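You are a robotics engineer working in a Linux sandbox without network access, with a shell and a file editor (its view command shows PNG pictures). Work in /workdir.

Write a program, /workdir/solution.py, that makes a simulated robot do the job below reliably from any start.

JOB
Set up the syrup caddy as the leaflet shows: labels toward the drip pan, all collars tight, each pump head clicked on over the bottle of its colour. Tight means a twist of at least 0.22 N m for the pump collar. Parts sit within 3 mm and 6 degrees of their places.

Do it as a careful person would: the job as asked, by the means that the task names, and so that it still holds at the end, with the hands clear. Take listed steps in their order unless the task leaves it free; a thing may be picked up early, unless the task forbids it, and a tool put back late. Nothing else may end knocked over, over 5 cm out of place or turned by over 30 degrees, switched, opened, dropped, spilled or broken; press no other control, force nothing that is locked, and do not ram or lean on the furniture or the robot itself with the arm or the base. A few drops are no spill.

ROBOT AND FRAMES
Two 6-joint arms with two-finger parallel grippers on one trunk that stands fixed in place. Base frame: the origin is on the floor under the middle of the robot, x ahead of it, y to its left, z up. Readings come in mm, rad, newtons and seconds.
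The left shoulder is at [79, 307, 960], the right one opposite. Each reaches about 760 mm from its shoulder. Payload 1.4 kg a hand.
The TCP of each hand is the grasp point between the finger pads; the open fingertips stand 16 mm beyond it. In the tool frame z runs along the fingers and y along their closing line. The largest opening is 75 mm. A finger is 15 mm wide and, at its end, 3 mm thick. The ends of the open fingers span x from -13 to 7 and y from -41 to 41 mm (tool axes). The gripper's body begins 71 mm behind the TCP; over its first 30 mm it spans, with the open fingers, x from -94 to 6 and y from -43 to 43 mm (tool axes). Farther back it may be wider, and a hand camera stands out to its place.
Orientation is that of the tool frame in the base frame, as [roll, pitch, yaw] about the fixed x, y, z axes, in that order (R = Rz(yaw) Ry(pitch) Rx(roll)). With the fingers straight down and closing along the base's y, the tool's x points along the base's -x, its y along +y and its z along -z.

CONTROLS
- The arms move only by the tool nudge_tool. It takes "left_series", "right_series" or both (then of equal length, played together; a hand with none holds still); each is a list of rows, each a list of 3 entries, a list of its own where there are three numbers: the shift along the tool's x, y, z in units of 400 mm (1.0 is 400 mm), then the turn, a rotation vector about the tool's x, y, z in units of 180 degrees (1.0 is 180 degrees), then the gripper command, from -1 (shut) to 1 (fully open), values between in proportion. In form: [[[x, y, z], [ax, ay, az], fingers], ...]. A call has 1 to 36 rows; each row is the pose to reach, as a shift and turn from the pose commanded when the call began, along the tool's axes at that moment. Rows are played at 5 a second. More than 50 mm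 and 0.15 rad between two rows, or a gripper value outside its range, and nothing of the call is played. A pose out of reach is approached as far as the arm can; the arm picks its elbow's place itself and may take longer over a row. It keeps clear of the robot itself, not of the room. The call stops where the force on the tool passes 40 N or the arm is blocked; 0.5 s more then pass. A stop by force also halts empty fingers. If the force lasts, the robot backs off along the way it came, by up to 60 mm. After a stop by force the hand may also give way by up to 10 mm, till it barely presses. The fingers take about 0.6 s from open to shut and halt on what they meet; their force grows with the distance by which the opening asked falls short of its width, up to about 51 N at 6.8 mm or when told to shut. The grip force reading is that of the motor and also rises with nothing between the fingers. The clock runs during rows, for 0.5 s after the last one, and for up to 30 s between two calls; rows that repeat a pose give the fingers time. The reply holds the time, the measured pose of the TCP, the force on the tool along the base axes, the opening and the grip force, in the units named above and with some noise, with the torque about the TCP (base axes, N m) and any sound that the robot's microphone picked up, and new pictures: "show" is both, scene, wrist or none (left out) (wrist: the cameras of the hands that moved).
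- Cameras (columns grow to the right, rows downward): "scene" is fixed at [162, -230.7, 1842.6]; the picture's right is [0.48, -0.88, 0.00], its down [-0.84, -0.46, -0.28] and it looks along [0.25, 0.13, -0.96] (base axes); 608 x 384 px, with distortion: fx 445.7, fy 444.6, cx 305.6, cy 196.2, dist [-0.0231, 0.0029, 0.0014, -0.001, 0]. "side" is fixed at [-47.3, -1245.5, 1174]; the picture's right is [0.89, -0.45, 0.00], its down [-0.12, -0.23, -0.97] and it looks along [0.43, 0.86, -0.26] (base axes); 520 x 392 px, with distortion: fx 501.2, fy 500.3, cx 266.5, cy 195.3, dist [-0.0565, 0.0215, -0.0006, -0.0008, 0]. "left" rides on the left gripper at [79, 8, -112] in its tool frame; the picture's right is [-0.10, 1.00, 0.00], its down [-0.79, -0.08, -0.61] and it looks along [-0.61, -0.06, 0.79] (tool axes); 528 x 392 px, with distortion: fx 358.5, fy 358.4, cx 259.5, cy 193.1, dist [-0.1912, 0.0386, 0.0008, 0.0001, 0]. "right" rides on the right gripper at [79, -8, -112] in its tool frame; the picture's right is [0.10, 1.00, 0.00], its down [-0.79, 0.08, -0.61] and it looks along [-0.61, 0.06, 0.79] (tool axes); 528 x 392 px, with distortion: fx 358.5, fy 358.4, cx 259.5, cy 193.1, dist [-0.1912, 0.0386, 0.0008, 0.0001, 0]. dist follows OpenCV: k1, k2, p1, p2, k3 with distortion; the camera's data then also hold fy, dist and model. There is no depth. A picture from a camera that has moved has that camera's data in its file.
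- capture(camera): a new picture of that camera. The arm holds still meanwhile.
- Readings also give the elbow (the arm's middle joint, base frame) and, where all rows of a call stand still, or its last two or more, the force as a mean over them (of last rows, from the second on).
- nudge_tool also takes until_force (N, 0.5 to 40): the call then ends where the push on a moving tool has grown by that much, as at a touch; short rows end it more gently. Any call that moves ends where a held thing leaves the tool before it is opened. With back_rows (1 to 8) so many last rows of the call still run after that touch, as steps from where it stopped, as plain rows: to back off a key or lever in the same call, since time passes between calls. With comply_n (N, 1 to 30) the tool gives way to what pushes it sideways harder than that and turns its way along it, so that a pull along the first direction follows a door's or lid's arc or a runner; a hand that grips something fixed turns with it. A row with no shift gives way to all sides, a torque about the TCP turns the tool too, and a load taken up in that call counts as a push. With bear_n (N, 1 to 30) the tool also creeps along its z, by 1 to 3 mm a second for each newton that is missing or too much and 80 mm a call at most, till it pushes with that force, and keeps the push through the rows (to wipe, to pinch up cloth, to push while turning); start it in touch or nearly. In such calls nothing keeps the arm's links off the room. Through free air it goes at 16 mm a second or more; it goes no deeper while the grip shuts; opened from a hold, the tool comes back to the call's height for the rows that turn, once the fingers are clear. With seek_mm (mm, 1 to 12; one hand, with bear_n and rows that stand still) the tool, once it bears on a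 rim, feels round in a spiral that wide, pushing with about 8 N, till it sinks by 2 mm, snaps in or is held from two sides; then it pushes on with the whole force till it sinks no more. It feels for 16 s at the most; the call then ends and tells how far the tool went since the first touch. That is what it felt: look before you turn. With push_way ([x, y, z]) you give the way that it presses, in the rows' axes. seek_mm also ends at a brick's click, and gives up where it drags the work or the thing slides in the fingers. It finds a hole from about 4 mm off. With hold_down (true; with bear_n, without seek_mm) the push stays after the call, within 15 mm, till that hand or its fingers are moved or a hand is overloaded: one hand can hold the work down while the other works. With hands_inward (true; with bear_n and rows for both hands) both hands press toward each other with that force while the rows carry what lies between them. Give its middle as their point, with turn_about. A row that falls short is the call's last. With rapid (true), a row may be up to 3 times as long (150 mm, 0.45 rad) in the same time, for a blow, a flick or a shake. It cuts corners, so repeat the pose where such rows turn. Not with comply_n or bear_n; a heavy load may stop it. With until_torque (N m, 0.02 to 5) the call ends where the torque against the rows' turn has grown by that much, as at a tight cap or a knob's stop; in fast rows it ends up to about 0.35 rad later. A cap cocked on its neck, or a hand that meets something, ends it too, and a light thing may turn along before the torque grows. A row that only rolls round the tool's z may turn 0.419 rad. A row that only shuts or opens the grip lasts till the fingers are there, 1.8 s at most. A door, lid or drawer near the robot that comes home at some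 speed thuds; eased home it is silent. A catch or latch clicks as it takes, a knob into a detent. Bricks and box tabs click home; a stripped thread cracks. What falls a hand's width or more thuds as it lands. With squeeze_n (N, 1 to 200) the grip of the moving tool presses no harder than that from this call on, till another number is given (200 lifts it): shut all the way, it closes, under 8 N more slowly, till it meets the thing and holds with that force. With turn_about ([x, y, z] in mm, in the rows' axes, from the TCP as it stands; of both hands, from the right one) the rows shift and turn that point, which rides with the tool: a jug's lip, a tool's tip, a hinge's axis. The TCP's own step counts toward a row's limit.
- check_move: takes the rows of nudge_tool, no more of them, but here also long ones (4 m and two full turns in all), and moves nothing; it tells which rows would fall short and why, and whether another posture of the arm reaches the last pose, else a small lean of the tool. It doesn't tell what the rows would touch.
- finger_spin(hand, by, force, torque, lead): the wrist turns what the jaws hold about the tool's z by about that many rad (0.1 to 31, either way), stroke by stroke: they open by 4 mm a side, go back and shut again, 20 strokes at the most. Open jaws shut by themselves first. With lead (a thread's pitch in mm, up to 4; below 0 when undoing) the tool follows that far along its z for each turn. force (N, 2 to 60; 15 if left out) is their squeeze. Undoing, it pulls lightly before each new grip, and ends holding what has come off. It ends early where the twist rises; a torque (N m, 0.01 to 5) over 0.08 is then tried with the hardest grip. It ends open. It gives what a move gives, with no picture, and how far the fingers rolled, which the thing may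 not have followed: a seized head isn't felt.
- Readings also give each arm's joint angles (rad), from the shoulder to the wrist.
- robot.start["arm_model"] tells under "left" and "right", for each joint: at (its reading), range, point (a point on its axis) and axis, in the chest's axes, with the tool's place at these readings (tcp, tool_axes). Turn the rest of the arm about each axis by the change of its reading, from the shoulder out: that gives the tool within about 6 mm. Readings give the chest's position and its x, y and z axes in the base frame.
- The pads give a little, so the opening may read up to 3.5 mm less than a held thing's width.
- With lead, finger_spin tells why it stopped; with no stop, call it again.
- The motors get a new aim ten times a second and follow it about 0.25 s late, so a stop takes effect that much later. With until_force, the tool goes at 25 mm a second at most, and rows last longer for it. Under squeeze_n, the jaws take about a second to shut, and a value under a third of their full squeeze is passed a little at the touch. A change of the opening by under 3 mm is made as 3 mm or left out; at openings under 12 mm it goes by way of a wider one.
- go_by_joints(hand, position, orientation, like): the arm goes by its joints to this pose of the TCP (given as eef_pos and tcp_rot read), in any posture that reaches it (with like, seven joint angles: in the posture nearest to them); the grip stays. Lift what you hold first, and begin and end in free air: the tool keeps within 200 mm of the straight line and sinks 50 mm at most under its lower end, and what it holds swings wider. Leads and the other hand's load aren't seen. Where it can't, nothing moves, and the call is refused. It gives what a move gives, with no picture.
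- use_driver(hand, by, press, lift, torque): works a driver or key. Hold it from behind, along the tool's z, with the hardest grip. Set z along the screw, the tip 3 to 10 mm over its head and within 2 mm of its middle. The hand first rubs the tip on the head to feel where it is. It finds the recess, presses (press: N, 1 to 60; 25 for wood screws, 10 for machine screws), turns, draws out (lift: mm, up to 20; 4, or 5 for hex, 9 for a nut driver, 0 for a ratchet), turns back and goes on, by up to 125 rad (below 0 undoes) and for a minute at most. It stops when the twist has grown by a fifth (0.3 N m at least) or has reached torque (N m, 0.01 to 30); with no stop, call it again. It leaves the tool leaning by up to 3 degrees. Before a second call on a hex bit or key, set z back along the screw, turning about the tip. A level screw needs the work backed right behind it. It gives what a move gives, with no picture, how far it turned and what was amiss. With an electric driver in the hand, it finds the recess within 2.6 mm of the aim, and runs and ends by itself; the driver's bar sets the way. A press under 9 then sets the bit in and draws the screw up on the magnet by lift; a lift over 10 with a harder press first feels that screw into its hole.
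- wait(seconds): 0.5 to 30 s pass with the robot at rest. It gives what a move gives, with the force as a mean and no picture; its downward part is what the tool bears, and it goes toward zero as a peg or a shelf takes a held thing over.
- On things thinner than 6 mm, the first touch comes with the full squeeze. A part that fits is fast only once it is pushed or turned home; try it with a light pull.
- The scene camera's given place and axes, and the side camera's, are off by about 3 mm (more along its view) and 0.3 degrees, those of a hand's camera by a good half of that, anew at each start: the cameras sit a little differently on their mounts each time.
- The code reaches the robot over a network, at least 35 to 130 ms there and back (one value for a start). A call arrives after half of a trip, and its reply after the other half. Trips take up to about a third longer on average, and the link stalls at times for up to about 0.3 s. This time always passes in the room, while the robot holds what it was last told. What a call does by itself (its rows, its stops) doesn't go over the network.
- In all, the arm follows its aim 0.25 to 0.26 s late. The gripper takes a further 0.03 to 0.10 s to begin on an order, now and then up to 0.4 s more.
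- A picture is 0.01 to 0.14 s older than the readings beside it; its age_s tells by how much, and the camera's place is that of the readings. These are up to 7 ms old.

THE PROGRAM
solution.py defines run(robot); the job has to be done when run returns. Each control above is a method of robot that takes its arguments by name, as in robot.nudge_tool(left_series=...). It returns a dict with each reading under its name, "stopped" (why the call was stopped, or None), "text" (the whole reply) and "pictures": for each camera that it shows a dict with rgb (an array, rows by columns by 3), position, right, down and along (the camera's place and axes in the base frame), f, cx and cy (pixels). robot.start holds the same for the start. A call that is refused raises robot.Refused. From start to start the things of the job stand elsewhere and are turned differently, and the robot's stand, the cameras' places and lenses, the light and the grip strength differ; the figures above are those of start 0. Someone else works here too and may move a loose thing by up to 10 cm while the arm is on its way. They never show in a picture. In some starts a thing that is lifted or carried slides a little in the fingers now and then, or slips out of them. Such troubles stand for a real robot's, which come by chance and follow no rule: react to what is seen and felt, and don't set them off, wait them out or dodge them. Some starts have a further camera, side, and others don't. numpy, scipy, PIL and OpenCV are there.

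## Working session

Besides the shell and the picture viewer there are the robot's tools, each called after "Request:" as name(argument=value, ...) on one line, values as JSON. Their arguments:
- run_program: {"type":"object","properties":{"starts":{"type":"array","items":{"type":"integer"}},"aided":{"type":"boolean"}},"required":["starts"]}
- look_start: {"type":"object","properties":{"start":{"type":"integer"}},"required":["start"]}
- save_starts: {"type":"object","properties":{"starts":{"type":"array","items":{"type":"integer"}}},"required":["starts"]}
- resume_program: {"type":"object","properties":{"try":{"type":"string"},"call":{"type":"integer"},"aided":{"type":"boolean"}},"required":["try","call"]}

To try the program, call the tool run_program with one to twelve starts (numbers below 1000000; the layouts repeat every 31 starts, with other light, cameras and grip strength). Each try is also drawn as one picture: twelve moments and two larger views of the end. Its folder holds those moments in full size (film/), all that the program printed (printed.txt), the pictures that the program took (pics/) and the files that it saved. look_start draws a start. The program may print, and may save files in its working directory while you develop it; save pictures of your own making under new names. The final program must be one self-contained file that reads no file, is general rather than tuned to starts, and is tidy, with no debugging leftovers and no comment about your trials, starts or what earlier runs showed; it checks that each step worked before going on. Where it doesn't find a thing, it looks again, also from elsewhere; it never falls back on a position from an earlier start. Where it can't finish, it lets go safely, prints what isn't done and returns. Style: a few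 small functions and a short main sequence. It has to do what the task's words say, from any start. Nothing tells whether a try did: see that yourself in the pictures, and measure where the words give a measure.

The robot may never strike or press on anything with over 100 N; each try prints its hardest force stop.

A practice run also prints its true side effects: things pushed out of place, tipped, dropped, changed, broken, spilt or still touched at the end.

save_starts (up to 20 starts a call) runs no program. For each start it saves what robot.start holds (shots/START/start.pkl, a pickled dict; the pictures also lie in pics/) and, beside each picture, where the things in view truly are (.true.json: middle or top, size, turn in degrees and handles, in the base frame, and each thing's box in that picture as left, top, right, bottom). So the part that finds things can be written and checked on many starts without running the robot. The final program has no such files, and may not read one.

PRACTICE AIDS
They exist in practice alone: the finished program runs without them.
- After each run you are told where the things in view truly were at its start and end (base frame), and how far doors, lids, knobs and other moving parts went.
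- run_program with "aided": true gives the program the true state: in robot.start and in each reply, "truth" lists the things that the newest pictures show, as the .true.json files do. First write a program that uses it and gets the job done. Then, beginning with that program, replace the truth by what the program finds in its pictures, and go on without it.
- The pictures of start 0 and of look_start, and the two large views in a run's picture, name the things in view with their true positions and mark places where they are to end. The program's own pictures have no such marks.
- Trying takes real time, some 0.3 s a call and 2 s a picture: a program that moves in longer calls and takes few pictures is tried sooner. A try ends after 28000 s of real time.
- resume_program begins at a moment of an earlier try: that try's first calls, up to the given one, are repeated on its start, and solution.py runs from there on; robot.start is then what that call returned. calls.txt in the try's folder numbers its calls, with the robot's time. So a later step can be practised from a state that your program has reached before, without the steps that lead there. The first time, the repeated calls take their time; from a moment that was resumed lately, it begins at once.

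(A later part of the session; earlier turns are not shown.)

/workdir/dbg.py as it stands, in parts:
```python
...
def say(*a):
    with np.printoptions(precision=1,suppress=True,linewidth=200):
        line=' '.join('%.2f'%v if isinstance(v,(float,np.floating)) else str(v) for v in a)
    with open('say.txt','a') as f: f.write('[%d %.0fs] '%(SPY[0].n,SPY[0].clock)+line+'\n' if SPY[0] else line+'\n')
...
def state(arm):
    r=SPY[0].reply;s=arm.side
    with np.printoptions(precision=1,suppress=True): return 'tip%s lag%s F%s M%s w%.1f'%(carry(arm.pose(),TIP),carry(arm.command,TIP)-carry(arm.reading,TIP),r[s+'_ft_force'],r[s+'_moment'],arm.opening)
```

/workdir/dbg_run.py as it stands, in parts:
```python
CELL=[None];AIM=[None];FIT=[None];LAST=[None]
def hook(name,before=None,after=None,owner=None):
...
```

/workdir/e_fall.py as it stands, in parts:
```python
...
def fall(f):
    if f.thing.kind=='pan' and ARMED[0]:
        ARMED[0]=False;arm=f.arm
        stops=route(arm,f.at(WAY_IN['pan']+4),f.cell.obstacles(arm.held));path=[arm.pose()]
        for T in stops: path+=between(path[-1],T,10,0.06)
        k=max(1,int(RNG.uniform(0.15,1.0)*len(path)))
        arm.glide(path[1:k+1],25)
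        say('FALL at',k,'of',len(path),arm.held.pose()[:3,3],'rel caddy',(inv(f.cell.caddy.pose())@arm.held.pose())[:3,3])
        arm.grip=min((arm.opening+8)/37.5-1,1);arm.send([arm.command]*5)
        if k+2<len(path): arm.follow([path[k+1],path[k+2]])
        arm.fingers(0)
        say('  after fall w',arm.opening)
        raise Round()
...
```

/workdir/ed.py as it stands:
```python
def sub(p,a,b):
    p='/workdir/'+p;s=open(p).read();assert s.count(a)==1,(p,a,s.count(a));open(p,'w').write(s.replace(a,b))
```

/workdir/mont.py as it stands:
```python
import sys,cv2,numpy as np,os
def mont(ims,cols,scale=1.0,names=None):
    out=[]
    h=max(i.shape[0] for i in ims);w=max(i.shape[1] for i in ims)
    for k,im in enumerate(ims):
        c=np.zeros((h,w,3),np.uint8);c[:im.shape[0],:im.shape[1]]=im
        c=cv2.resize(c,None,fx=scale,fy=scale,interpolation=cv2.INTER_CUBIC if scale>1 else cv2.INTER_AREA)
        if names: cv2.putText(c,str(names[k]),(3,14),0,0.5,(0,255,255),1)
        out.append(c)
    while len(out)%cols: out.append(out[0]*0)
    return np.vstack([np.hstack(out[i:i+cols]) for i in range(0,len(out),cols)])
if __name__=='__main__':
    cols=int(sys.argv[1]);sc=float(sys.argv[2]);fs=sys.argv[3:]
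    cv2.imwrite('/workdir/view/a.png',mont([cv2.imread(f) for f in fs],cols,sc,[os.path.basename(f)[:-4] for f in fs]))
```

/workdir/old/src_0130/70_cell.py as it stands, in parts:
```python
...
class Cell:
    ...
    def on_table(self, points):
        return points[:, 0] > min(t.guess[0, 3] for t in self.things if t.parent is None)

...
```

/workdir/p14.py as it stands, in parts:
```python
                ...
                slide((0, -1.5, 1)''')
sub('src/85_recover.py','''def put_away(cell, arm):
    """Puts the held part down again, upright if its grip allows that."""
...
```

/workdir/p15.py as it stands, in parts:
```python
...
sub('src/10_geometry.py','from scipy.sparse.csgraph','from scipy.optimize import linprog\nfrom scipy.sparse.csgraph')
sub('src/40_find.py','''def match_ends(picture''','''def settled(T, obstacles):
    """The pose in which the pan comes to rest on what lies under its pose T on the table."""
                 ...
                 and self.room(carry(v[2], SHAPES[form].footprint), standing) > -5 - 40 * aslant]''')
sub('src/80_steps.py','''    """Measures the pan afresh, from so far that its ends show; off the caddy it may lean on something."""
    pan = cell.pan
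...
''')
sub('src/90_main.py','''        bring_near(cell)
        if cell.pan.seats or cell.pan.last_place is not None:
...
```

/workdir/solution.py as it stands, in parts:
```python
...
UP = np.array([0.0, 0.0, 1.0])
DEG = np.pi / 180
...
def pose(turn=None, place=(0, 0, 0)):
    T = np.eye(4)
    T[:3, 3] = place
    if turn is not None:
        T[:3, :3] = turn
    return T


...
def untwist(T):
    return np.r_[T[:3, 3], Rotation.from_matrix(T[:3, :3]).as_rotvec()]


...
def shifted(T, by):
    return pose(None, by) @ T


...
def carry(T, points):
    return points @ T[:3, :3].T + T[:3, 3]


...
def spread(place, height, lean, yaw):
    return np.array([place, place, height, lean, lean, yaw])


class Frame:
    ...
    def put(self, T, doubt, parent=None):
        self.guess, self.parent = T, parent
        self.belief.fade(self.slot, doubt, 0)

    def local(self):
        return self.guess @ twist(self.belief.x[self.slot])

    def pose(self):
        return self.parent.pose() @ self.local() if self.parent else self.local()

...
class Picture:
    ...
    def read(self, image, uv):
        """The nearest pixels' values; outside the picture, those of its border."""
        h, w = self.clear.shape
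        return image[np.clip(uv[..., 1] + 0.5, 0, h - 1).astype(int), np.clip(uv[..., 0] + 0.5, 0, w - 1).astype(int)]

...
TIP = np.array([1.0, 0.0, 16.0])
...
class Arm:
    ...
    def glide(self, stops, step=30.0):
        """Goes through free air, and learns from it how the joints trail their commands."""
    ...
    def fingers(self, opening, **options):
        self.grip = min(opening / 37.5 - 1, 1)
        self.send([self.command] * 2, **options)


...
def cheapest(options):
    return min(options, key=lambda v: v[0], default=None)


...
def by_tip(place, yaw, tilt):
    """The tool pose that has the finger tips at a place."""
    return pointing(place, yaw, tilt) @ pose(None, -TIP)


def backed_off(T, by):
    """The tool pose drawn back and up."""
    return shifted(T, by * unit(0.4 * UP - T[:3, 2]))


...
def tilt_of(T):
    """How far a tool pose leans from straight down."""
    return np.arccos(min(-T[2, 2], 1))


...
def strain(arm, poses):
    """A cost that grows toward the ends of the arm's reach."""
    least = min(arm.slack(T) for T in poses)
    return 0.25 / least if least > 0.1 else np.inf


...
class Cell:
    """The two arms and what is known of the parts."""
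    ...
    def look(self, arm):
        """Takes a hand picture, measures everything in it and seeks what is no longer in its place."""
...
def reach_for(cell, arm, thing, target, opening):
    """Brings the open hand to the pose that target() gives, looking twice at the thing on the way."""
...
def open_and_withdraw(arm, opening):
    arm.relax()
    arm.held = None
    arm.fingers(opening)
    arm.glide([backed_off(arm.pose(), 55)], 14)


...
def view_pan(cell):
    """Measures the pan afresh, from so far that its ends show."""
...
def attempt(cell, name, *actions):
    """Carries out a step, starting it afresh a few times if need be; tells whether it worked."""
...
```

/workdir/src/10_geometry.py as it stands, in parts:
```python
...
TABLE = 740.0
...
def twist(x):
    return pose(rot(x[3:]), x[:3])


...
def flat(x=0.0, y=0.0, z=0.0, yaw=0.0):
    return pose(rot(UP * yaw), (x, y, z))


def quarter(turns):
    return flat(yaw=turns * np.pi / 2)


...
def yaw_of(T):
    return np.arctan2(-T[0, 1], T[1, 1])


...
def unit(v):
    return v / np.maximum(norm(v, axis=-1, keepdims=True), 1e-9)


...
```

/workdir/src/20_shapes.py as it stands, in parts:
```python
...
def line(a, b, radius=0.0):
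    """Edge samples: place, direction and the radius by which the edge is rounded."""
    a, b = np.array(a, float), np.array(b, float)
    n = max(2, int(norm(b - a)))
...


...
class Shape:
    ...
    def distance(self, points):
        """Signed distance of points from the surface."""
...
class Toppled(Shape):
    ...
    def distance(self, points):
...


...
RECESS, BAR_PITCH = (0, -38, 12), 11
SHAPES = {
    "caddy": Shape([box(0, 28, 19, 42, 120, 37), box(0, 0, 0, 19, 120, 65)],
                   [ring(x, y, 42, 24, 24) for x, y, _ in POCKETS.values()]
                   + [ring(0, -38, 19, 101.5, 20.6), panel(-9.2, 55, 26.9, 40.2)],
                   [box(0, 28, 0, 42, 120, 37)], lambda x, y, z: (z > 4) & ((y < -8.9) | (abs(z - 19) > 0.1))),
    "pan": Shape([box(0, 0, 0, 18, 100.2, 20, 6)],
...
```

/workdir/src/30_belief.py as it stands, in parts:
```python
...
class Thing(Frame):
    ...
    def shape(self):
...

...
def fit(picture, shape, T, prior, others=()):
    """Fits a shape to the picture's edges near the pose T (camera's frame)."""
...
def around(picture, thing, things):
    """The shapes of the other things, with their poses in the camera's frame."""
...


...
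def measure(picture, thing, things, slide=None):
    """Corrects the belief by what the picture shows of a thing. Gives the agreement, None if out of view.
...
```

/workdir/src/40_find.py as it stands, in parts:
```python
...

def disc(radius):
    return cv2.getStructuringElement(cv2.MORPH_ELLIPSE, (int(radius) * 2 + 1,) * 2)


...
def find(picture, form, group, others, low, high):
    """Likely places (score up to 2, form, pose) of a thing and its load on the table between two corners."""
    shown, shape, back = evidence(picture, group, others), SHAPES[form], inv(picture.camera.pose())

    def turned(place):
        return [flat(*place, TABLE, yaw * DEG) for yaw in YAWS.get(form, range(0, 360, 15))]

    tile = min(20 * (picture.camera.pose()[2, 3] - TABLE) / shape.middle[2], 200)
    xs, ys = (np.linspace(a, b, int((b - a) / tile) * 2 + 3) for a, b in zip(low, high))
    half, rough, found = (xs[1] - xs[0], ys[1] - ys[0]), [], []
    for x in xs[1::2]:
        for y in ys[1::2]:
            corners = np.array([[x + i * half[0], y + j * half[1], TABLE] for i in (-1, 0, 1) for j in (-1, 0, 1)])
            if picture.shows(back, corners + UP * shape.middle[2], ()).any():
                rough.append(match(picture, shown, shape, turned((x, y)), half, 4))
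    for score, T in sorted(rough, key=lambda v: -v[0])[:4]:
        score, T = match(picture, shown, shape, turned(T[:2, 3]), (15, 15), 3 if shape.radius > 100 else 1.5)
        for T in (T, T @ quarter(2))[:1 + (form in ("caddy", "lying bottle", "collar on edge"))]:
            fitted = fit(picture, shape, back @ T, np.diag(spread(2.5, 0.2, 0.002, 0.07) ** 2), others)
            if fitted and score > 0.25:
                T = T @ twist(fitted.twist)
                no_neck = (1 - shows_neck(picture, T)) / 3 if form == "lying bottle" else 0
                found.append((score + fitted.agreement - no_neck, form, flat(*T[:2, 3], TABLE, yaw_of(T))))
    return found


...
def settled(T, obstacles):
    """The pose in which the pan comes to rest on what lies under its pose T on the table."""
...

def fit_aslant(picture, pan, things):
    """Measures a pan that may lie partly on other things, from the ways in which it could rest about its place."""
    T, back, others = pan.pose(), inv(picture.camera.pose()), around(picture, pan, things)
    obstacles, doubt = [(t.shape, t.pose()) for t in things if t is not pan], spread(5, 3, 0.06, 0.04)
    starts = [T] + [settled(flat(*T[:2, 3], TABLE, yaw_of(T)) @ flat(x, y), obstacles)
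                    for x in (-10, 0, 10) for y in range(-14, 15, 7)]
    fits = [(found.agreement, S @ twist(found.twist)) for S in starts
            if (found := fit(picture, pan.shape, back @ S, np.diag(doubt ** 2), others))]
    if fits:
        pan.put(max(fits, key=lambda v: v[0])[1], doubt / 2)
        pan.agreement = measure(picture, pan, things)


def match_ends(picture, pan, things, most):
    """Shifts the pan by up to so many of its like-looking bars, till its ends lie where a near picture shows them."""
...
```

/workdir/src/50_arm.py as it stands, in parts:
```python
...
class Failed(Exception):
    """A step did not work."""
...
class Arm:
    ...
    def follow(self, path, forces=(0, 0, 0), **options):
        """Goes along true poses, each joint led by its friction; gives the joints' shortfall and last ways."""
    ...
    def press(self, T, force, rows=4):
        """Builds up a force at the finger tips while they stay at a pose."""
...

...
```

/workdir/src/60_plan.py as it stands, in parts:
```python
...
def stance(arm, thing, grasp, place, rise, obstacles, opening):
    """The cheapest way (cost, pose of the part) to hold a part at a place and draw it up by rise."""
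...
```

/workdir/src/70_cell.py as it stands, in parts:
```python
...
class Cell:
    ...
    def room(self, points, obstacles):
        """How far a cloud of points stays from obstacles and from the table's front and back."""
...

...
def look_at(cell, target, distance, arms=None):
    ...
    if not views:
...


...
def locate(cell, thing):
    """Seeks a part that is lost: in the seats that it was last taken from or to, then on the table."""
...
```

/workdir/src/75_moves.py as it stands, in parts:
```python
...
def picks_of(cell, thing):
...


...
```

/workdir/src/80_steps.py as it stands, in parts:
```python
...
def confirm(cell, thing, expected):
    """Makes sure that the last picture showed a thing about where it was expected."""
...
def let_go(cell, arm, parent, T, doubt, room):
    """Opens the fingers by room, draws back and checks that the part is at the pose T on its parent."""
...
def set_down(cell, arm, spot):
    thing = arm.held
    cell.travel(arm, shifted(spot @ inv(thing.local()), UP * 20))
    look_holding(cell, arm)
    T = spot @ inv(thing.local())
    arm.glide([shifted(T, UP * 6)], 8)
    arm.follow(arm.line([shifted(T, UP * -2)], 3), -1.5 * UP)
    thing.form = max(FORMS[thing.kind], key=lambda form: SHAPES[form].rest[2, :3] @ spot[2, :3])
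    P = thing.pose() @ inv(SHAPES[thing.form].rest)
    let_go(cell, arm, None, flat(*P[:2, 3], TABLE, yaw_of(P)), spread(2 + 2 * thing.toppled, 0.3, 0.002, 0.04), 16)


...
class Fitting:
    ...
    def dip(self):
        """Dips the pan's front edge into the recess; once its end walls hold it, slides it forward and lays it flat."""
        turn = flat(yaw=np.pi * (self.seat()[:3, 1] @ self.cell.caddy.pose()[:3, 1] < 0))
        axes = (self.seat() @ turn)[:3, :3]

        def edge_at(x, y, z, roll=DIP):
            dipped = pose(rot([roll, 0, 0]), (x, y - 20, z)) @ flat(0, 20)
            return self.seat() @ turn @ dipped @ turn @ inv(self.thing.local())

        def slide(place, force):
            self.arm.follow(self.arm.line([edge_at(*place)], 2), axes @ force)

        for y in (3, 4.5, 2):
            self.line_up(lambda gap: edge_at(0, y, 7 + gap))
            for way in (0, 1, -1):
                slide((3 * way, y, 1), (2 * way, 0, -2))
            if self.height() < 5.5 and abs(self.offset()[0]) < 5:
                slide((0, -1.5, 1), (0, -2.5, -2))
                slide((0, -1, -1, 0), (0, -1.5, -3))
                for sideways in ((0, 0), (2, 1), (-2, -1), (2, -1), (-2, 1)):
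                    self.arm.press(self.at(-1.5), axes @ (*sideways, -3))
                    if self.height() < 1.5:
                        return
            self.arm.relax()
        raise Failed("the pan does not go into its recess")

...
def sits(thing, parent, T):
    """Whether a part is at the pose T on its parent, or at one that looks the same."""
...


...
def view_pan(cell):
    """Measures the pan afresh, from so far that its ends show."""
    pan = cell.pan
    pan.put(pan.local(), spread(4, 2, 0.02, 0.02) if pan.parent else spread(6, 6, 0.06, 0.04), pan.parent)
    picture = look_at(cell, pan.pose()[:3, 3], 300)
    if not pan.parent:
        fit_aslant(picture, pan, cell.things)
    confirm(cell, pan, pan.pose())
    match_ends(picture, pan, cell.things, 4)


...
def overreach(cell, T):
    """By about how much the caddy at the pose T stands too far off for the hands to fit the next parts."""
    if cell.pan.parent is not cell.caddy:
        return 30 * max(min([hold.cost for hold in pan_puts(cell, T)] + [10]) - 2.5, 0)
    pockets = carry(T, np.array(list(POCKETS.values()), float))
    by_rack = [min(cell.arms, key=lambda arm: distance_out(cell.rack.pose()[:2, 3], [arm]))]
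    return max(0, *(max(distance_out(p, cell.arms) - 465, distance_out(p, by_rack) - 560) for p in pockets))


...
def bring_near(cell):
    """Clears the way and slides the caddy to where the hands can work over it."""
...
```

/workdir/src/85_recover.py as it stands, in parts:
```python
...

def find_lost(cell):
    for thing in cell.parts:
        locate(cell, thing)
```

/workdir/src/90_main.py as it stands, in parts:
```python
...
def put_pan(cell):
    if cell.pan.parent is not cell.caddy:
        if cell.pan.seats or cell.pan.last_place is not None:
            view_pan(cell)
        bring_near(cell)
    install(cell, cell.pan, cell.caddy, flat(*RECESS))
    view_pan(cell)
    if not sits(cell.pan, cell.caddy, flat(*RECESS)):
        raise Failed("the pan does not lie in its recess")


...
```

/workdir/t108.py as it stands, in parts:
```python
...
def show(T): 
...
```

View /workdir/view/a.png

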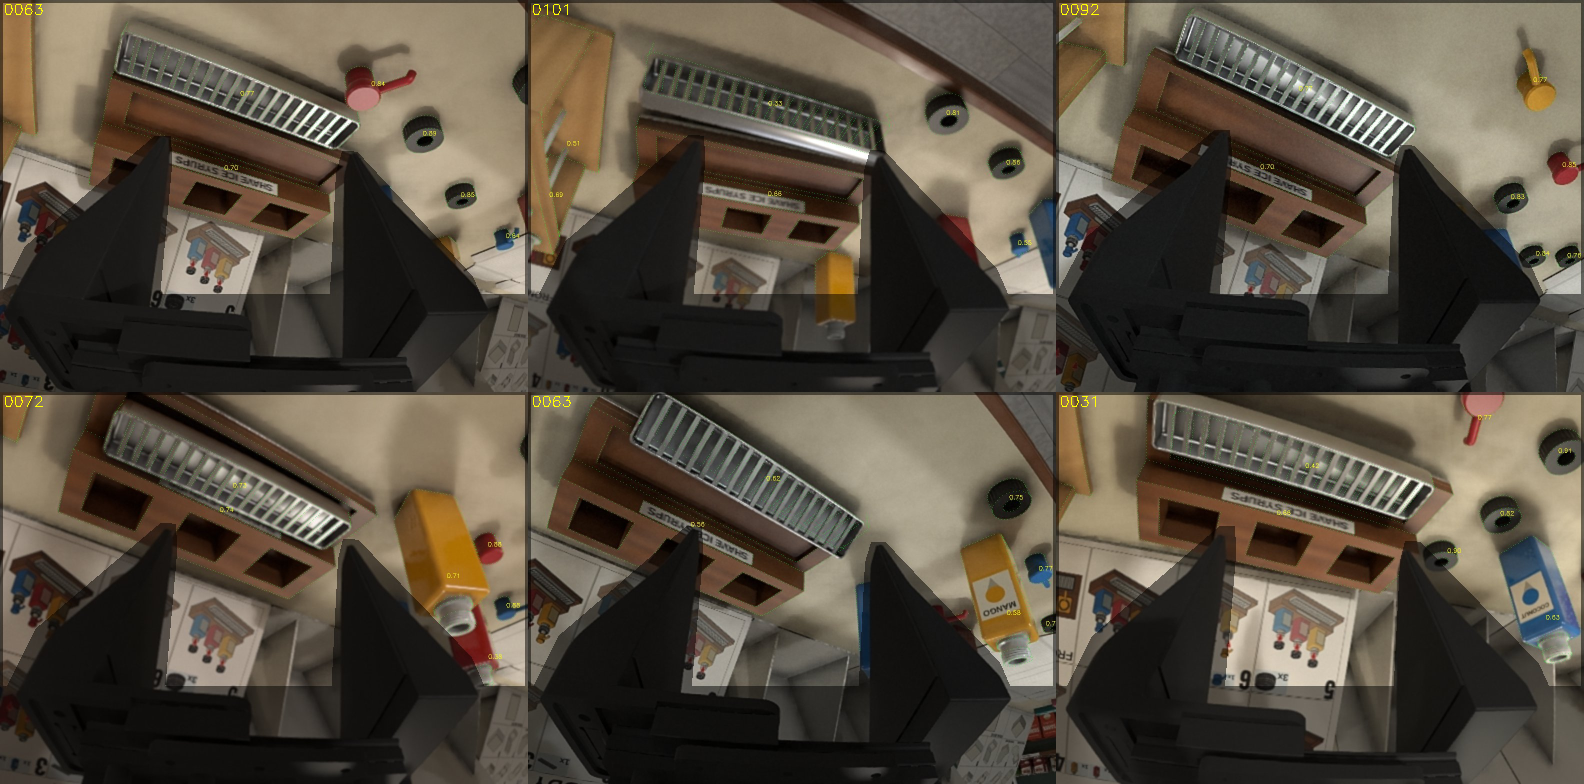

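```bash
cd /workdir && ls runs | sed 's/_.*//' | sort | uniq -c | tr '\n' ' '; echo; grep -h "Trouble" runs/0{2[2-9],3*,4[05]}_*/printed.txt | sed "s/.*': //" | sed -E 's/(yellow|red|blue) //; s/[0-9]+/N/g' | sort | uniq -c | sort -rn; echo; grep -H -iE "left the|no longer|slip|leaves" runs/*/printed.txt | cut -c1-200
```

```text
      1 003       1 004       1 005       1 006       1 007       1 008       3 009       1 010       1 011       1 012       1 013       1 014       1 015       3 016       1 017      12 018      12 019       1 020      12 021      12 022       6 023       6 024      12 025       1 026       6 027       4 028       4 029      12 030       1 031       1 032      12 033       1 034       2 035       4 036      12 037       4 038       1 039       1 040       6 041       5 042       8 043       2 044      12 045       6 046      11 047       8 048 
     24 injected slip
     15 the pump is nowhere to be seen
     11 the collar has moved
     10 the bottle does not show where it was
      7 the head does not show where it was
      6 the bottle does not go all the way down
      5 the pan has moved
      5 the head has moved
      5 stopped in row N (right hand): the held thing left the tool; the commanded pose is now the measuone
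      4 stopped in row N (left hand): the held thing left the tool; the commanded pose is now the measuone
      3 the caddy has moved
      3 the bottle is nowhere to be seen
      3 the bottle has moved
      3 stopped in row N (right hand): the force on the tool passed its limit at N N (the readings are from after the stop); the commanded pose is now the measuone
      2 there is no way to reach the pan or its place
      2 the pan does not show where it was
      2 the label of the bottle faces the wrong way
      2 the fingers missed the pump
      2 the arm fell short
      1 the pan does not sit right
      1 the label of the bottle is not to be seen
      1 the head has left the fingers
      1 the fingers missed the head
      1 the collar does not show where it was
      1 the caddy does not show where it was

runs/021_start63/printed.txt:put_pan: stopped in row 6 (left hand): the held thing left the tool; the commanded pose is now the measured one
runs/021_start63/printed.txt:put_pan: stopped in row 6 (left hand): the held thing left the tool; the commanded pose is now the measured one
runs/022_start117/printed.txt:put_pan: stopped in row 6 (right hand): the held thing left the tool; the commanded pose is now the measured one
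runs/023_start126/printed.txt:Trouble in the step 'put a pump into the yellow bottle': injected slip
runs/023_start127/printed.txt:Trouble in the step 'slide the caddy within reach': injected slip
runs/023_start127/printed.txt:Trouble in the step 'stand the red bottle in': injected slip
runs/023_start128/printed.txt:Trouble in the step 'put a pump into the blue bottle': injected slip
runs/023_start128/printed.txt:Trouble in the step 'put a collar on the blue bottle': injected slip
runs/023_start128/printed.txt:Trouble in the step 'click the yellow head on': injected slip
runs/023_start129/printed.txt:Trouble in the step 'slide the caddy within reach': injected slip
runs/023_start129/printed.txt:Trouble in the step 'stand the yellow bottle in': injected slip
runs/023_start130/printed.txt:Trouble in the step 'stand the red bottle in': injected slip
runs/023_start131/printed.txt:Trouble in the step 'stand the yellow bottle in': injected slip
runs/024_start129/printed.txt:Trouble in the step 'slide the caddy within reach': injected slip
runs/024_start129/printed.txt:Trouble in the step 'stand the yellow bottle in': injected slip
runs/024_start129/printed.txt:Trouble in the step 'click the yellow head on': injected slip
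runs/024_start130/printed.txt:Trouble in the step 'stand the red bottle in': injected slip
runs/024_start130/printed.txt:Trouble in the step 'put a pump into the red bottle': injected slip
runs/024_start130/printed.txt:Trouble in the step 'click the yellow head on': injected slip
runs/024_start131/printed.txt:Trouble in the step 'stand the yellow bottle in': injected slip
runs/024_start131/printed.txt:Trouble in the step 'click the yellow head on': injected slip
runs/024_start132/printed.txt:Trouble in the step 'stand the yellow bottle in': injected slip
runs/024_start132/printed.txt:Trouble in the step 'click the blue head on': injected slip
runs/024_start133/printed.txt:Trouble in the step 'stand the red bottle in': injected slip
runs/024_start133/printed.txt:Trouble in the step 'put a collar on the yellow bottle': injected slip
runs/024_start134/printed.txt:Trouble in the step 'stand the red bottle in': injected slip
runs/024_start134/printed.txt:Trouble in the step 'click the yellow head on': injected slip
runs/025_start202/printed.txt:Trouble in the step 'lay the drip pan in': stopped in row 15 (right hand): the held thing left the tool; the commanded pose is now the measured one
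runs/025_start205/printed.txt:Trouble in the step 'stand the yellow bottle in': stopped in row 3 (left hand): the held thing left the tool; the commanded pose is now the measured one
runs/025_start206/printed.txt:Trouble in the step 'slide the caddy within reach': stopped in row 4 (left hand): the held thing left the tool; the commanded pose is now the measured one
runs/025_start206/printed.txt:Trouble in the step 'click the blue head on': stopped in row 11 (left hand): the held thing left the tool; the commanded pose is now the measured one
runs/025_start206/printed.txt:Trouble in the step 'click the blue head on': the blue head has left the fingers
runs/029_start314/printed.txt:Trouble in the step 'right pump': stopped in row 9 (right hand): the held thing left the tool; the commanded pose is now the measured one
runs/029_start317/printed.txt:Trouble in the step 'right pump': stopped in row 1 (right hand): the held thing left the tool; the commanded pose is now the measured one
runs/038_start243/printed.txt:Trouble in the step 'put a pump into the yellow bottle': stopped in row 1 (right hand): the held thing left the tool; the commanded pose is now the measured one
runs/045_start248/printed.txt:Trouble in the step 'stand the yellow bottle in': stopped in row 4 (right hand): the held thing left the tool; the commanded pose is now the measured one
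runs/045_start255/printed.txt:Trouble in the step 'click the red head on': stopped in row 14 (left hand): the held thing left the tool; the commanded pose is now the measured one
runs/047_start62/printed.txt:Trouble in the step 'lay the drip pan in': stopped in row 21 (right hand): the held thing left the tool; the commanded pose is now the measured one
```

```bash
cd /workdir && cat > e_grate.py <<'EOF'

S=int(os.getcwd().split('start')[-1]) if 'start' in os.getcwd() else 0
def real_run(robot):
    cell=Cell(robot)
    attempt(cell,'find',survey)
    pan=cell.pan;view_pan(cell)
    opts=[(strain(arm,[pan.pose()@g,backed_off(pan.pose()@g,55)])+abs(tilt_of(g)-0.25),arm,g) for arm in cell.arms for yaw in (90,270) for tilt in (0,10,20,30) for g in [by_tip((0,0,10),yaw*DEG,tilt*DEG)]]
    c,arm,g=cheapest(opts);say('grasp',c,arm.side,np.degrees(tilt_of(g)))
    try: reach_for(cell,arm,pan,lambda:pan.pose()@g,29.5)
    except Failed as e: say('XX',e)
    say('tip in pan',carry(inv(pan.pose())@arm.pose(),TIP),state(arm))
    cell.look(arm)
    arm.fingers(0,squeeze_n=30);say('shut',state(arm))
    cell.look(arm)
    T=inv(arm.pose())@pan.pose();pan.put(T,spread(1.2,1.2,0.015,0.03),arm);arm.held=pan
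    arm.glide([shifted(arm.pose(),UP*40)],12);say('lifted',state(arm))
    cell.look(arm)
    arm.glide([shifted(arm.pose(),(-30,0,20))],25);arm.glide([shifted(arm.pose(),(30,0,-20))],25)
    cell.look(arm);say('moved',state(arm),untwist(inv(T)@pan.local())*[1,1,1,57,57,57])
    arm.glide([shifted(arm.pose(),UP*-40)],8)
    arm.held=None;pan.put(pan.pose(),spread(3,1,.01,.03));open_and_withdraw(arm,29.5);cell.look(arm)
    attempt(cell,'retire',free_hands,Cell.retire)
EOF
cat src/*.py dbg.py dbg_run.py e_grate.py > solution.py && python3 -m py_compile solution.py
```

```text
(no output)
```

Request:
run_program(starts=[43,49])

```text
start 43: the program ran to its end; ended at 62 s after 37 calls; force stops 0; side effects: none; picture: runs/049_start43/film.png
truly, at the start (base frame, mm): syrup caddy middle [546.0, -84.0, 761.0], turned -85.0 degrees; yellow syrup bottle middle [560.0, 290.0, 803.0], turned 76.0 degrees; syrup pump middle [468.0, -314.0, 819.0], turned -85.0 degrees; red syrup bottle middle [391.0, 278.0, 803.0], turned -165.0 degrees; syrup pump middle [528.0, -309.0, 819.0], turned -85.0 degrees; blue syrup bottle middle [523.0, 101.0, 803.0], turned -125.0 degrees; syrup pump middle [587.0, -304.0, 819.0], turned -85.0 degrees; steel drip pan middle [349.0, -183.0, 749.0], turned 109.0 degrees; pump collar middle [454.0, 180.0, 748.0], turned -120.0 degrees; yellow pump head middle [329.0, 159.0, 752.0], turned -174.0 degrees; pump collar middle [310.0, 79.0, 748.0], turned 17.0 degrees; red pump head middle [403.0, -30.0, 752.0], turned -112.0 degrees; pump collar middle [412.0, 51.0, 748.0], turned 169.0 degrees; blue pump head middle [469.0, 338.0, 752.0], turned -56.0 degrees; pump rack middle [528.0, -309.0, 796.0], turned 5.0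 degrees
truly, at the end (base frame, mm): syrup caddy middle [546.0, -84.0, 761.0], turned -85.0 degrees; yellow syrup bottle middle [560.0, 290.0, 803.0], turned 76.0 degrees; syrup pump middle [468.0, -314.0, 819.0], turned -85.0 degrees; red syrup bottle middle [391.0, 278.0, 803.0], turned -165.0 degrees; syrup pump middle [528.0, -309.0, 819.0], turned -85.0 degrees; blue syrup bottle middle [523.0, 101.0, 803.0], turned -125.0 degrees; syrup pump middle [587.0, -304.0, 819.0], turned -85.0 degrees; steel drip pan middle [349.0, -183.0, 749.0], turned 109.0 degrees; pump collar middle [454.0, 180.0, 748.0], turned -120.0 degrees; yellow pump head middle [329.0, 159.0, 752.0], turned -174.0 degrees; pump collar middle [310.0, 79.0, 748.0], turned 17.0 degrees; red pump head middle [403.0, -30.0, 752.0], turned -112.0 degrees; pump collar middle [412.0, 51.0, 748.0], turned 169.0 degrees; blue pump head middle [469.0, 338.0, 752.0], turned -56.0 degrees; white welcome box right lid wing middle [394.0, 512.0, 741.0], turned to 0.0 degrees (shut 90.0, open 0.0); white welcome box right back ear middle [385.0, 626.0, 741.0], turned to 0.0 degrees (shut 90.0, open 0.0)
truly, parts that move: white welcome box right lid wing turns from 90 (shut) to 0 (open) degrees: 0 at the start, 0 to 0 on the way, 0 at the end; white welcome box right back ear turns from 90 (shut) to 0 (open) degrees: 0 at the start, 0 to 0 on the way, 0 at the end; white welcome box lid flap turns from 90 (shut) to 0 (open) degrees: 0 at the start, 0 to 0 on the way, 0 at the end

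start 49: the program ran to its end; ended at 64 s after 37 calls; force stops 0; side effects: none; picture: runs/049_start49/film.png
truly, at the start (base frame, mm): syrup caddy middle [555.0, -109.0, 761.0], turned -91.0 degrees; yellow syrup bottle middle [527.0, 102.0, 803.0], turned -83.0 degrees; syrup pump middle [373.0, -313.0, 819.0], turned -78.0 degrees; red syrup bottle middle [367.0, 369.0, 803.0], turned 80.0 degrees; syrup pump middle [432.0, -301.0, 819.0], turned -78.0 degrees; blue syrup bottle middle [532.0, 197.0, 803.0], turned 33.0 degrees; syrup pump middle [491.0, -289.0, 819.0], turned -78.0 degrees; steel drip pan middle [379.0, -131.0, 749.0], turned -138.0 degrees; pump collar middle [491.0, 344.0, 748.0], turned 178.0 degrees; yellow pump head middle [351.0, 35.0, 752.0], turned -27.0 degrees; pump collar middle [520.0, 288.0, 748.0], turned -12.0 degrees; red pump head middle [383.0, 161.0, 752.0], turned -118.0 degrees; pump collar middle [460.0, 150.0, 748.0], turned 8.0 degrees; blue pump head middle [350.0, 251.0, 752.0], turned 63.0 degrees; pump rack middle [432.0, -301.0, 796.0], turned 12.0 degrees; white welcome box lid flap middle [495.0, 409.0, 741.0], turned to 0.0 degrees (shut 90.0, open 0.0)
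truly, at the end (base frame, mm): syrup caddy middle [555.0, -109.0, 761.0], turned -91.0 degrees; yellow syrup bottle middle [527.0, 102.0, 803.0], turned -83.0 degrees; syrup pump middle [373.0, -313.0, 819.0], turned -78.0 degrees; red syrup bottle middle [367.0, 369.0, 803.0], turned 80.0 degrees; syrup pump middle [432.0, -301.0, 819.0], turned -78.0 degrees; blue syrup bottle middle [532.0, 197.0, 803.0], turned 33.0 degrees; syrup pump middle [491.0, -289.0, 819.0], turned -78.0 degrees; steel drip pan middle [379.0, -131.0, 749.0], turned -138.0 degrees; pump collar middle [491.0, 344.0, 748.0], turned 178.0 degrees; yellow pump head middle [351.0, 35.0, 752.0], turned -27.0 degrees; pump collar middle [520.0, 288.0, 748.0], turned -12.0 degrees; red pump head middle [383.0, 161.0, 752.0], turned -118.0 degrees; pump collar middle [460.0, 150.0, 748.0], turned 8.0 degrees; blue pump head middle [350.0, 251.0, 752.0], turned 63.0 degrees; white welcome box right lid wing middle [394.0, 512.0, 741.0], turned to 0.0 degrees (shut 90.0, open 0.0); white welcome box right back ear middle [385.0, 626.0, 741.0], turned to 0.0 degrees (shut 90.0, open 0.0)
truly, parts that move: white welcome box lid flap turns from 90 (shut) to 0 (open) degrees: 0 at the start, 0 to 0 on the way, 0 at the end; white welcome box right lid wing turns from 90 (shut) to 0 (open) degrees: 0 at the start, 0 to 0 on the way, 0 at the end; white welcome box right back ear turns from 90 (shut) to 0 (open) degrees: 0 at the start, 0 to 0 on the way, 0 at the end
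```

```bash
cd /workdir && for s in 43 49; do sed -n '/grasp/,$p' runs/049_start$s/say.txt | head -20 | cut -c1-230; done; python3 mont.py 3 0.5 $(ls runs/049_start43/o/*.jpg | tail -7 | head -6)
```

```text
[14 30s] grasp 0.34 right 10.00
[17 35s]   look pan q=0.83 | caddy None
[19 37s]   look pan q=0.81 | caddy None
[22 42s]   reached miss [ 0.1  0.6 -6.1]
[22 42s] tip in pan [-0.5  0.6 16.1] tip[ 346.3 -185.8  755.1] lag[ -4.    1.9 -18.1] F[0.5, -0.9, 14.1] M[-0.04, 0.11, 0.0] w29.4
[23 42s]   look pan q=0.79 | caddy None
[24 44s] shut tip[ 349.  -184.3  755.1] lag[ -6.7   0.6 -18. ] F[-1.1, -1.6, 10.9] M[-0.06, 0.09, -0.01] w0.0
[25 44s]   look pan q=0.82 | caddy None
[26 47s] lifted tip[ 353.3 -182.6  790.4] lag[4.  1.4 6.1] F[-0.9, -0.4, -0.6] M[0.0, -0.06, -0.01] w0.0
[27 47s]   look pan q=0.57 | caddy None
[30 51s]   look pan q=0.79 | caddy None
[30 51s] moved tip[ 354.8 -182.   781.1] lag[ 3.6  1.8 -1.4] F[-1.4, 0.2, 0.1] M[0.0, 0.03, -0.01] w0.0 [  0.2   2.6 -28.4  -3.3  -1.1   0. ]
[32 55s]    tw tip[ 352.8 -182.8  753.8] lag[-0.3  0.5 -7.7] F[-0.6, -1.0, 6.8] M[-0.01, 0.01, 0.0] w0.0
[35 58s]   look pan q=0.40 | caddy None
[35 58s] == retire real 52 cpu 11
[37 62s]      caddy q=-
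[37 62s]      rack q=0.55
[37 62s]      pan q=0.40
[37 62s]      yellow bottle q=- [0. 0. 0. 0.]
[37 62s]      red bottle q=- [0. 0. 0. 0.]
[14 30s] grasp 0.43 right 10.00
[17 36s]   look pan q=0.76 | caddy 0.68
[19 39s]   look pan q=0.80 | caddy 0.65
[22 44s] XX the hand meets something on its way to the pan
[22 44s] XX the hand meets something on its way to the pan
[22 44s] tip in pan [ 0.8  5.3 60.8] tip[ 376.4 -125.   798.8] lag[3.1 3.1 7.4] F[0.0, 0.2, -0.9] M[0.03, -0.02, 0.04] w29.4
[23 44s]   look pan q=0.74 | caddy 0.68
[24 46s] shut tip[ 377.2 -123.6  800.2] lag[2.6 2.3 6.2] F[1.6, 0.3, -0.6] M[0.03, -0.05, 0.0] w0.0
[25 46s]   look pan q=0.75 | caddy 0.68
[26 49s] lifted tip[ 378.9 -122.6  839.9] lag[2.4 1.  8.4] F[-0.4, 0.3, -2.2] M[-0.01, -0.03, -0.02] w0.0
[27 49s]   look pan q=0.44 | caddy 0.71
[30 53s]   look pan q=0.72 | caddy 0.70
[30 53s] moved tip[ 379.2 -122.   838.1] lag[ 4.4  1.8 -2.1] F[-1.1, -1.4, -1.2] M[-0.03, 0.0, -0.04] w0.0 [ -2.2  -1.3 -31.    5.1   1.2  -0.6]
[32 56s]    tw tip[ 379.4 -122.2  797.5] lag[-0.8  0.4  0. ] F[1.3, 1.3, 0.7] M[0.02, 0.0, 0.0] w0.0
[35 60s]   look pan q=0.35 | caddy 0.70
[35 60s] == retire real 52 cpu 11
[37 63s]      caddy q=0.70
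[37 63s]      rack q=0.56
[37 63s]      pan q=0.35
[37 63s]      yellow bottle q=- [0. 0. 0. 0.]
```

View /workdir/view/a.png

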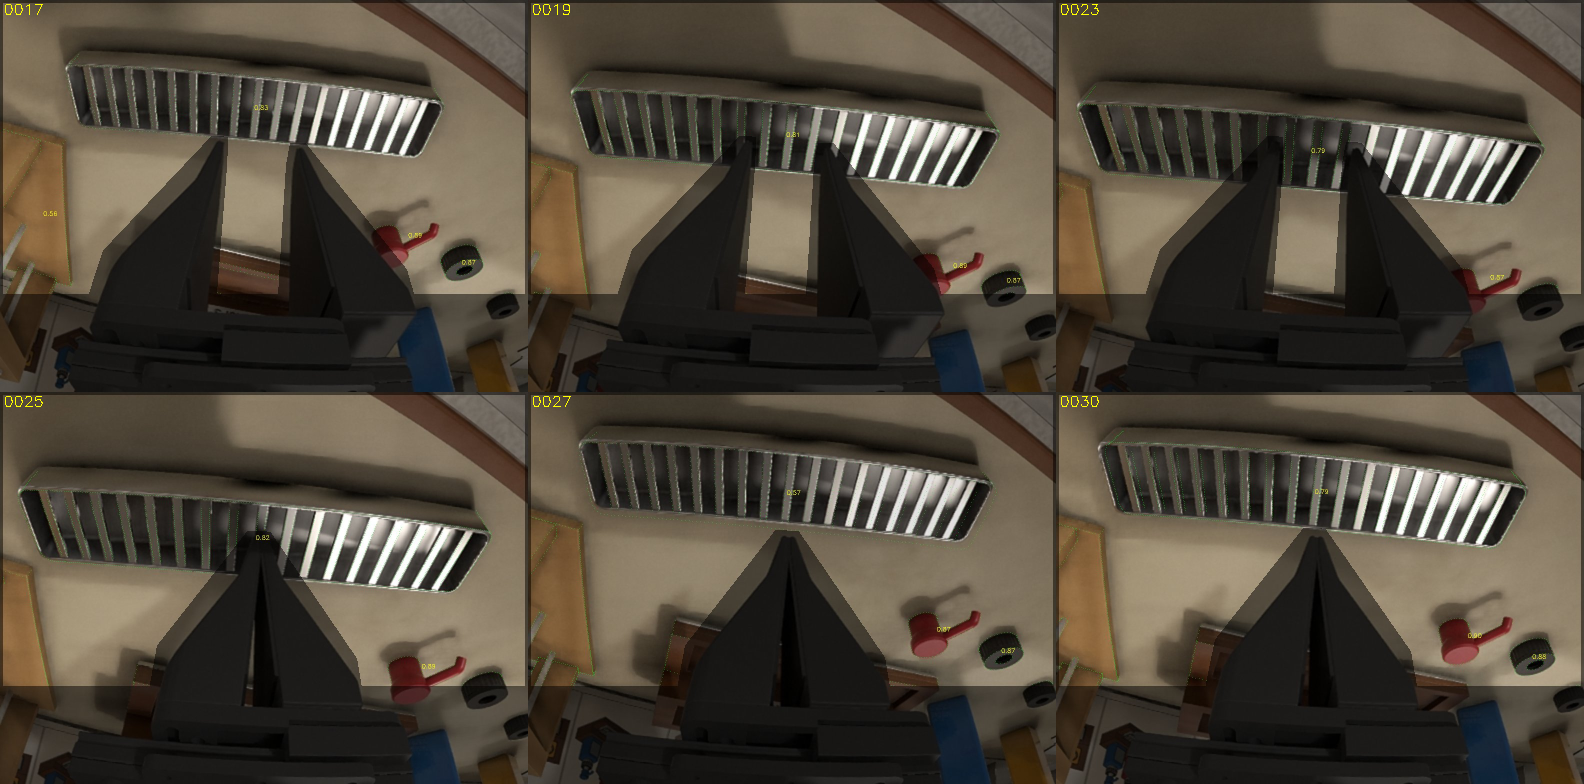

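```bash
cd /workdir && cp -r src old/src_048 && cat > p16.py <<'EOF'
from ed import sub
sub('src/40_find.py','''def fit_aslant(picture, pan, things):
    """Measures a pan that may lie partly on other things, from the ways in which it could rest about its place."""
    T, back, others = pan.pose(), inv(picture.camera.pose()), around(picture, pan, things)
    obstacles, doubt = [(t.shape, t.pose()) for t in things if t is not pan], spread(5, 3, 0.06, 0.04)
    starts = [T] + [settled(flat(*T[:2, 3], TABLE, yaw_of(T)) @ flat(x, y), obstacles)
                    for x in (-10, 0, 10) for y in range(-14, 15, 7)]
    fits = [(found.agreement, S @ twist(found.twist)) for S in starts
            if (found := fit(picture, pan.shape, back @ S, np.diag(doubt ** 2), others))]
    if fits:
        pan.put(max(fits, key=lambda v: v[0])[1], doubt / 2)
        pan.agreement = measure(picture, pan, things)
''','''def fit_aslant(picture, pan, things):
    """Measures the pan again if it looks clearly better in another of the ways in which it could rest there."""
    T, back, others = pan.pose(), inv(picture.camera.pose()), around(picture, pan, things)
    obstacles, doubt = [(t.shape, t.pose()) for t in things if t is not pan], spread(5, 3, 0.06, 0.04)
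    starts = [T] + [settled(on_table(T) @ flat(x, y), obstacles) for x in (-10, 0, 10) for y in range(-21, 22, 7)]
    fits = [(found.agreement, S @ twist(found.twist)) for S in starts
            if (found := fit(picture, pan.shape, back @ S, np.diag(doubt ** 2), others))]
    agreement, best = max(fits, key=lambda v: v[0], default=(0, T))
    if agreement > (pan.agreement or 0) + 0.06:
        pan.put(best, doubt / 2)
        pan.agreement = measure(picture, pan, things)
''')
sub('src/40_find.py','found.append((score + fitted.agreement - no_neck, form, flat(*T[:2, 3], TABLE, yaw_of(T))))','found.append((score + fitted.agreement - no_neck, form, on_table(T)))')
sub('src/40_find.py','''def disc(radius):''','''def on_table(T):
    return flat(*T[:2, 3], TABLE, yaw_of(T))


def disc(radius):''')
sub('src/80_steps.py','''    P = thing.pose() @ inv(SHAPES[thing.form].rest)
    let_go(cell, arm, None, flat(*P[:2, 3], TABLE, yaw_of(P)), spread(2 + 2 * thing.toppled, 0.3, 0.002, 0.04), 16)
''','''    place = on_table(thing.pose() @ inv(SHAPES[thing.form].rest))
    let_go(cell, arm, None, place, spread(2 + 2 * thing.toppled, 0.3, 0.002, 0.04), 16)
''')
sub('src/80_steps.py','''    """Measures the pan afresh, from so far that its ends show."""
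    pan = cell.pan
    pan.put(pan.local(), spread(4, 2, 0.02, 0.02) if pan.parent else spread(6, 6, 0.06, 0.04), pan.parent)
    picture = look_at(cell, pan.pose()[:3, 3], 300)
    if not pan.parent:
        fit_aslant(picture, pan, cell.things)
    confirm(cell, pan, pan.pose())
    match_ends(picture, pan, cell.things, 4)
''','''    """Measures the pan afresh, from so far that its ends show, and notes if the caddy bears it."""
    pan, caddy = cell.pan, cell.caddy
    pan.put(pan.local(), spread(4, 2, 0.02, 0.02) if pan.parent else spread(6, 6, 0.06, 0.04), pan.parent)
    picture = look_at(cell, pan.pose()[:3, 3], 300)
    fit_aslant(picture, pan, cell.things)
    confirm(cell, pan, pan.pose())
    match_ends(picture, pan, cell.things, 4)
    T = inv(caddy.pose()) @ pan.pose()
    if not pan.parent and caddy.shape.distance(T[:3, 3] * [1, 1, 0] + UP * 9) < 0:
        pan.put(T, spread(2, 2, 0.02, 0.01), caddy)
''')
sub('src/80_steps.py','''        """Dips the pan's front edge into the recess; once its end walls hold it, slides it forward and lays it flat."""''','''        """Dips the pan's front edge between the recess's end walls, then slides it forward and lays it flat."""''')
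sub('src/85_recover.py','''def find_lost(cell):
    for thing in cell.parts:
        locate(cell, thing)
''','''def find_lost(cell):
    for thing in cell.parts:
        locate(cell, thing)


def shove(cell, pan, goal):
    """Presses the finger tips on the pan's top and slides it to a level pose."""
    top = flat(*carry(pan.pose(), UP * 18), yaw_of(pan.pose()))
    goal = min((goal, goal @ quarter(2)), key=lambda T: norm(T[:3, :3] - top[:3, :3]))
    touches = [by_tip((0, 0, 0), 90 * DEG, tilt * DEG) for tilt in range(0, 45, 10)]
    _, place, arm, touch = cheapest((*stance(arm, pan, touch, top, 0, cell.obstacles(pan), 60), arm, touch)
                                    for arm in cell.arms for touch in touches)
    if place is None:
        raise Failed("no hand can get at the pan")
    start, end = place @ touch, goal @ flat(z=18) @ inv(top) @ place @ touch
    reach_for(cell, arm, pan, lambda: shifted(start, UP * 3), 60)
    arm.press(start, -4 * UP)
    arm.follow(arm.line([end], 2), 3 * unit((end - start)[:3, 3]) - 4 * UP)
    pan.put(goal, spread(6, 3, 0.02, 0.04))
    open_and_withdraw(arm, 60)
    view_pan(cell)


def free_pan(cell):
    """If the caddy or the rack keeps the fingers from the pan, shoves it to its recess or into the open."""
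    pan, fixed = cell.pan, [(t.shape, t.pose()) for t in (cell.caddy, cell.rack)]

    def gap(T):
        return cell.room(carry(T, pan.shape.footprint), fixed)

    view_pan(cell)
    if not sits(pan, cell.caddy, flat(*RECESS)) and gap(on_table(pan.pose())) < 20 and not picks_of(cell, pan):
        aside = max((on_table(pan.pose()) @ flat(0, y) for y in (-25, 25)), key=gap)
        shove(cell, pan, cell.caddy.pose() @ flat(*RECESS) if pan.parent else aside)
''')
sub('src/90_main.py','''    if cell.pan.parent is not cell.caddy:
        if cell.pan.seats or cell.pan.last_place is not None:
            view_pan(cell)
        bring_near(cell)
''','''    if cell.pan.seats or cell.pan.last_place is not None:
        free_pan(cell)
    if cell.pan.parent is not cell.caddy:
        bring_near(cell)
''')
EOF
python3 p16.py && sed -n 1,74p src/20_shapes.py | grep -n -A8 -E "def distance|footprint" ; grep -n "TABLE =" src/*.py; grep -n -A6 "def flat\|def quarter\|def yaw_of\|def pointing" src/10_geometry.py
```

```text
64:    def footprint(self):
65-        return np.vstack([np.vstack(self.hulls)[::4] * [k, k, 0] for k in (1, 0.4)]) + 7.5 * UP
66-
67:    def distance(self, points):
68-        """Signed distance of points from the surface."""
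69-        nearest = np.inf
70-        for x, y, z0, z1, a, b, corner, fillet in self.solids:
71-            u, v = np.abs(points[..., 0] - x) - a + corner, np.abs(points[..., 1] - y) - b + corner
72-            u = np.hypot(np.maximum(u, 0), np.maximum(v, 0)) + np.minimum(np.maximum(u, v), 0) - corner + fillet
73-            v = np.abs(points[..., 2] - (z0 + z1) / 2) - (z1 - z0) / 2 + fillet
74-            d = np.hypot(np.maximum(u, 0), np.maximum(v, 0)) + np.minimum(np.maximum(u, v), 0) - fillet
src/10_geometry.py:18:TABLE = 740.0
45:def flat(x=0.0, y=0.0, z=0.0, yaw=0.0):
46-    return pose(rot(UP * yaw), (x, y, z))
47-
48-
49:def quarter(turns):
50-    return flat(yaw=turns * np.pi / 2)
51-
52-
53-def shifted(T, by):
54-    return pose(None, by) @ T
55-
--
57:def yaw_of(T):
58-    return np.arctan2(-T[0, 1], T[1, 1])
59-
60-
61-def wrap(angle):
62-    return (angle + np.pi) % (2 * np.pi) - np.pi
63-
--
86:def pointing(place, yaw, tilt):
87-    """A tool pose whose fingers lean from straight down toward the heading yaw."""
88-    return pose(rot(UP * yaw) @ rot([0, -tilt, 0]) @ np.diag([-1.0, 1.0, -1.0]), place)
89-
90-
91-# ---------------------------------------------------------------- the arms' kinematics
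92-
```

```bash
cd /workdir && python3 - <<'EOF'
s=open('e_fall.py').read()
s=s.replace("RNG.uniform(0.15,1.0)","RNG.uniform(0.15 if S in (43,49,51,53,55) else 0.5,1.0)")
s=s.replace("def real_run","""def relc(T): return (untwist(inv(CELL[0].caddy.pose())@T@quarter(2*((inv(CELL[0].caddy.pose())@T)[0,0]<0)))*[1,1,1,57.3,57.3,57.3]).round(1)
hook('shove',lambda c,p,g:say('SHOVE',relc(p.pose()),'to',relc(g)),lambda r,c,p,g:say('  shoved to',relc(p.pose()),p.parent and p.parent.name))
hook('view_pan',None,lambda r,c:say('  viewed',relc(c.pan.pose()),c.pan.agreement,c.pan.parent and c.pan.parent.name))
def real_run""")
open('e_fall.py','w').write(s)
EOF
cat src/*.py dbg.py dbg_run.py e_fall.py > solution.py && python3 -m py_compile solution.py
```

```text
(no output)
```

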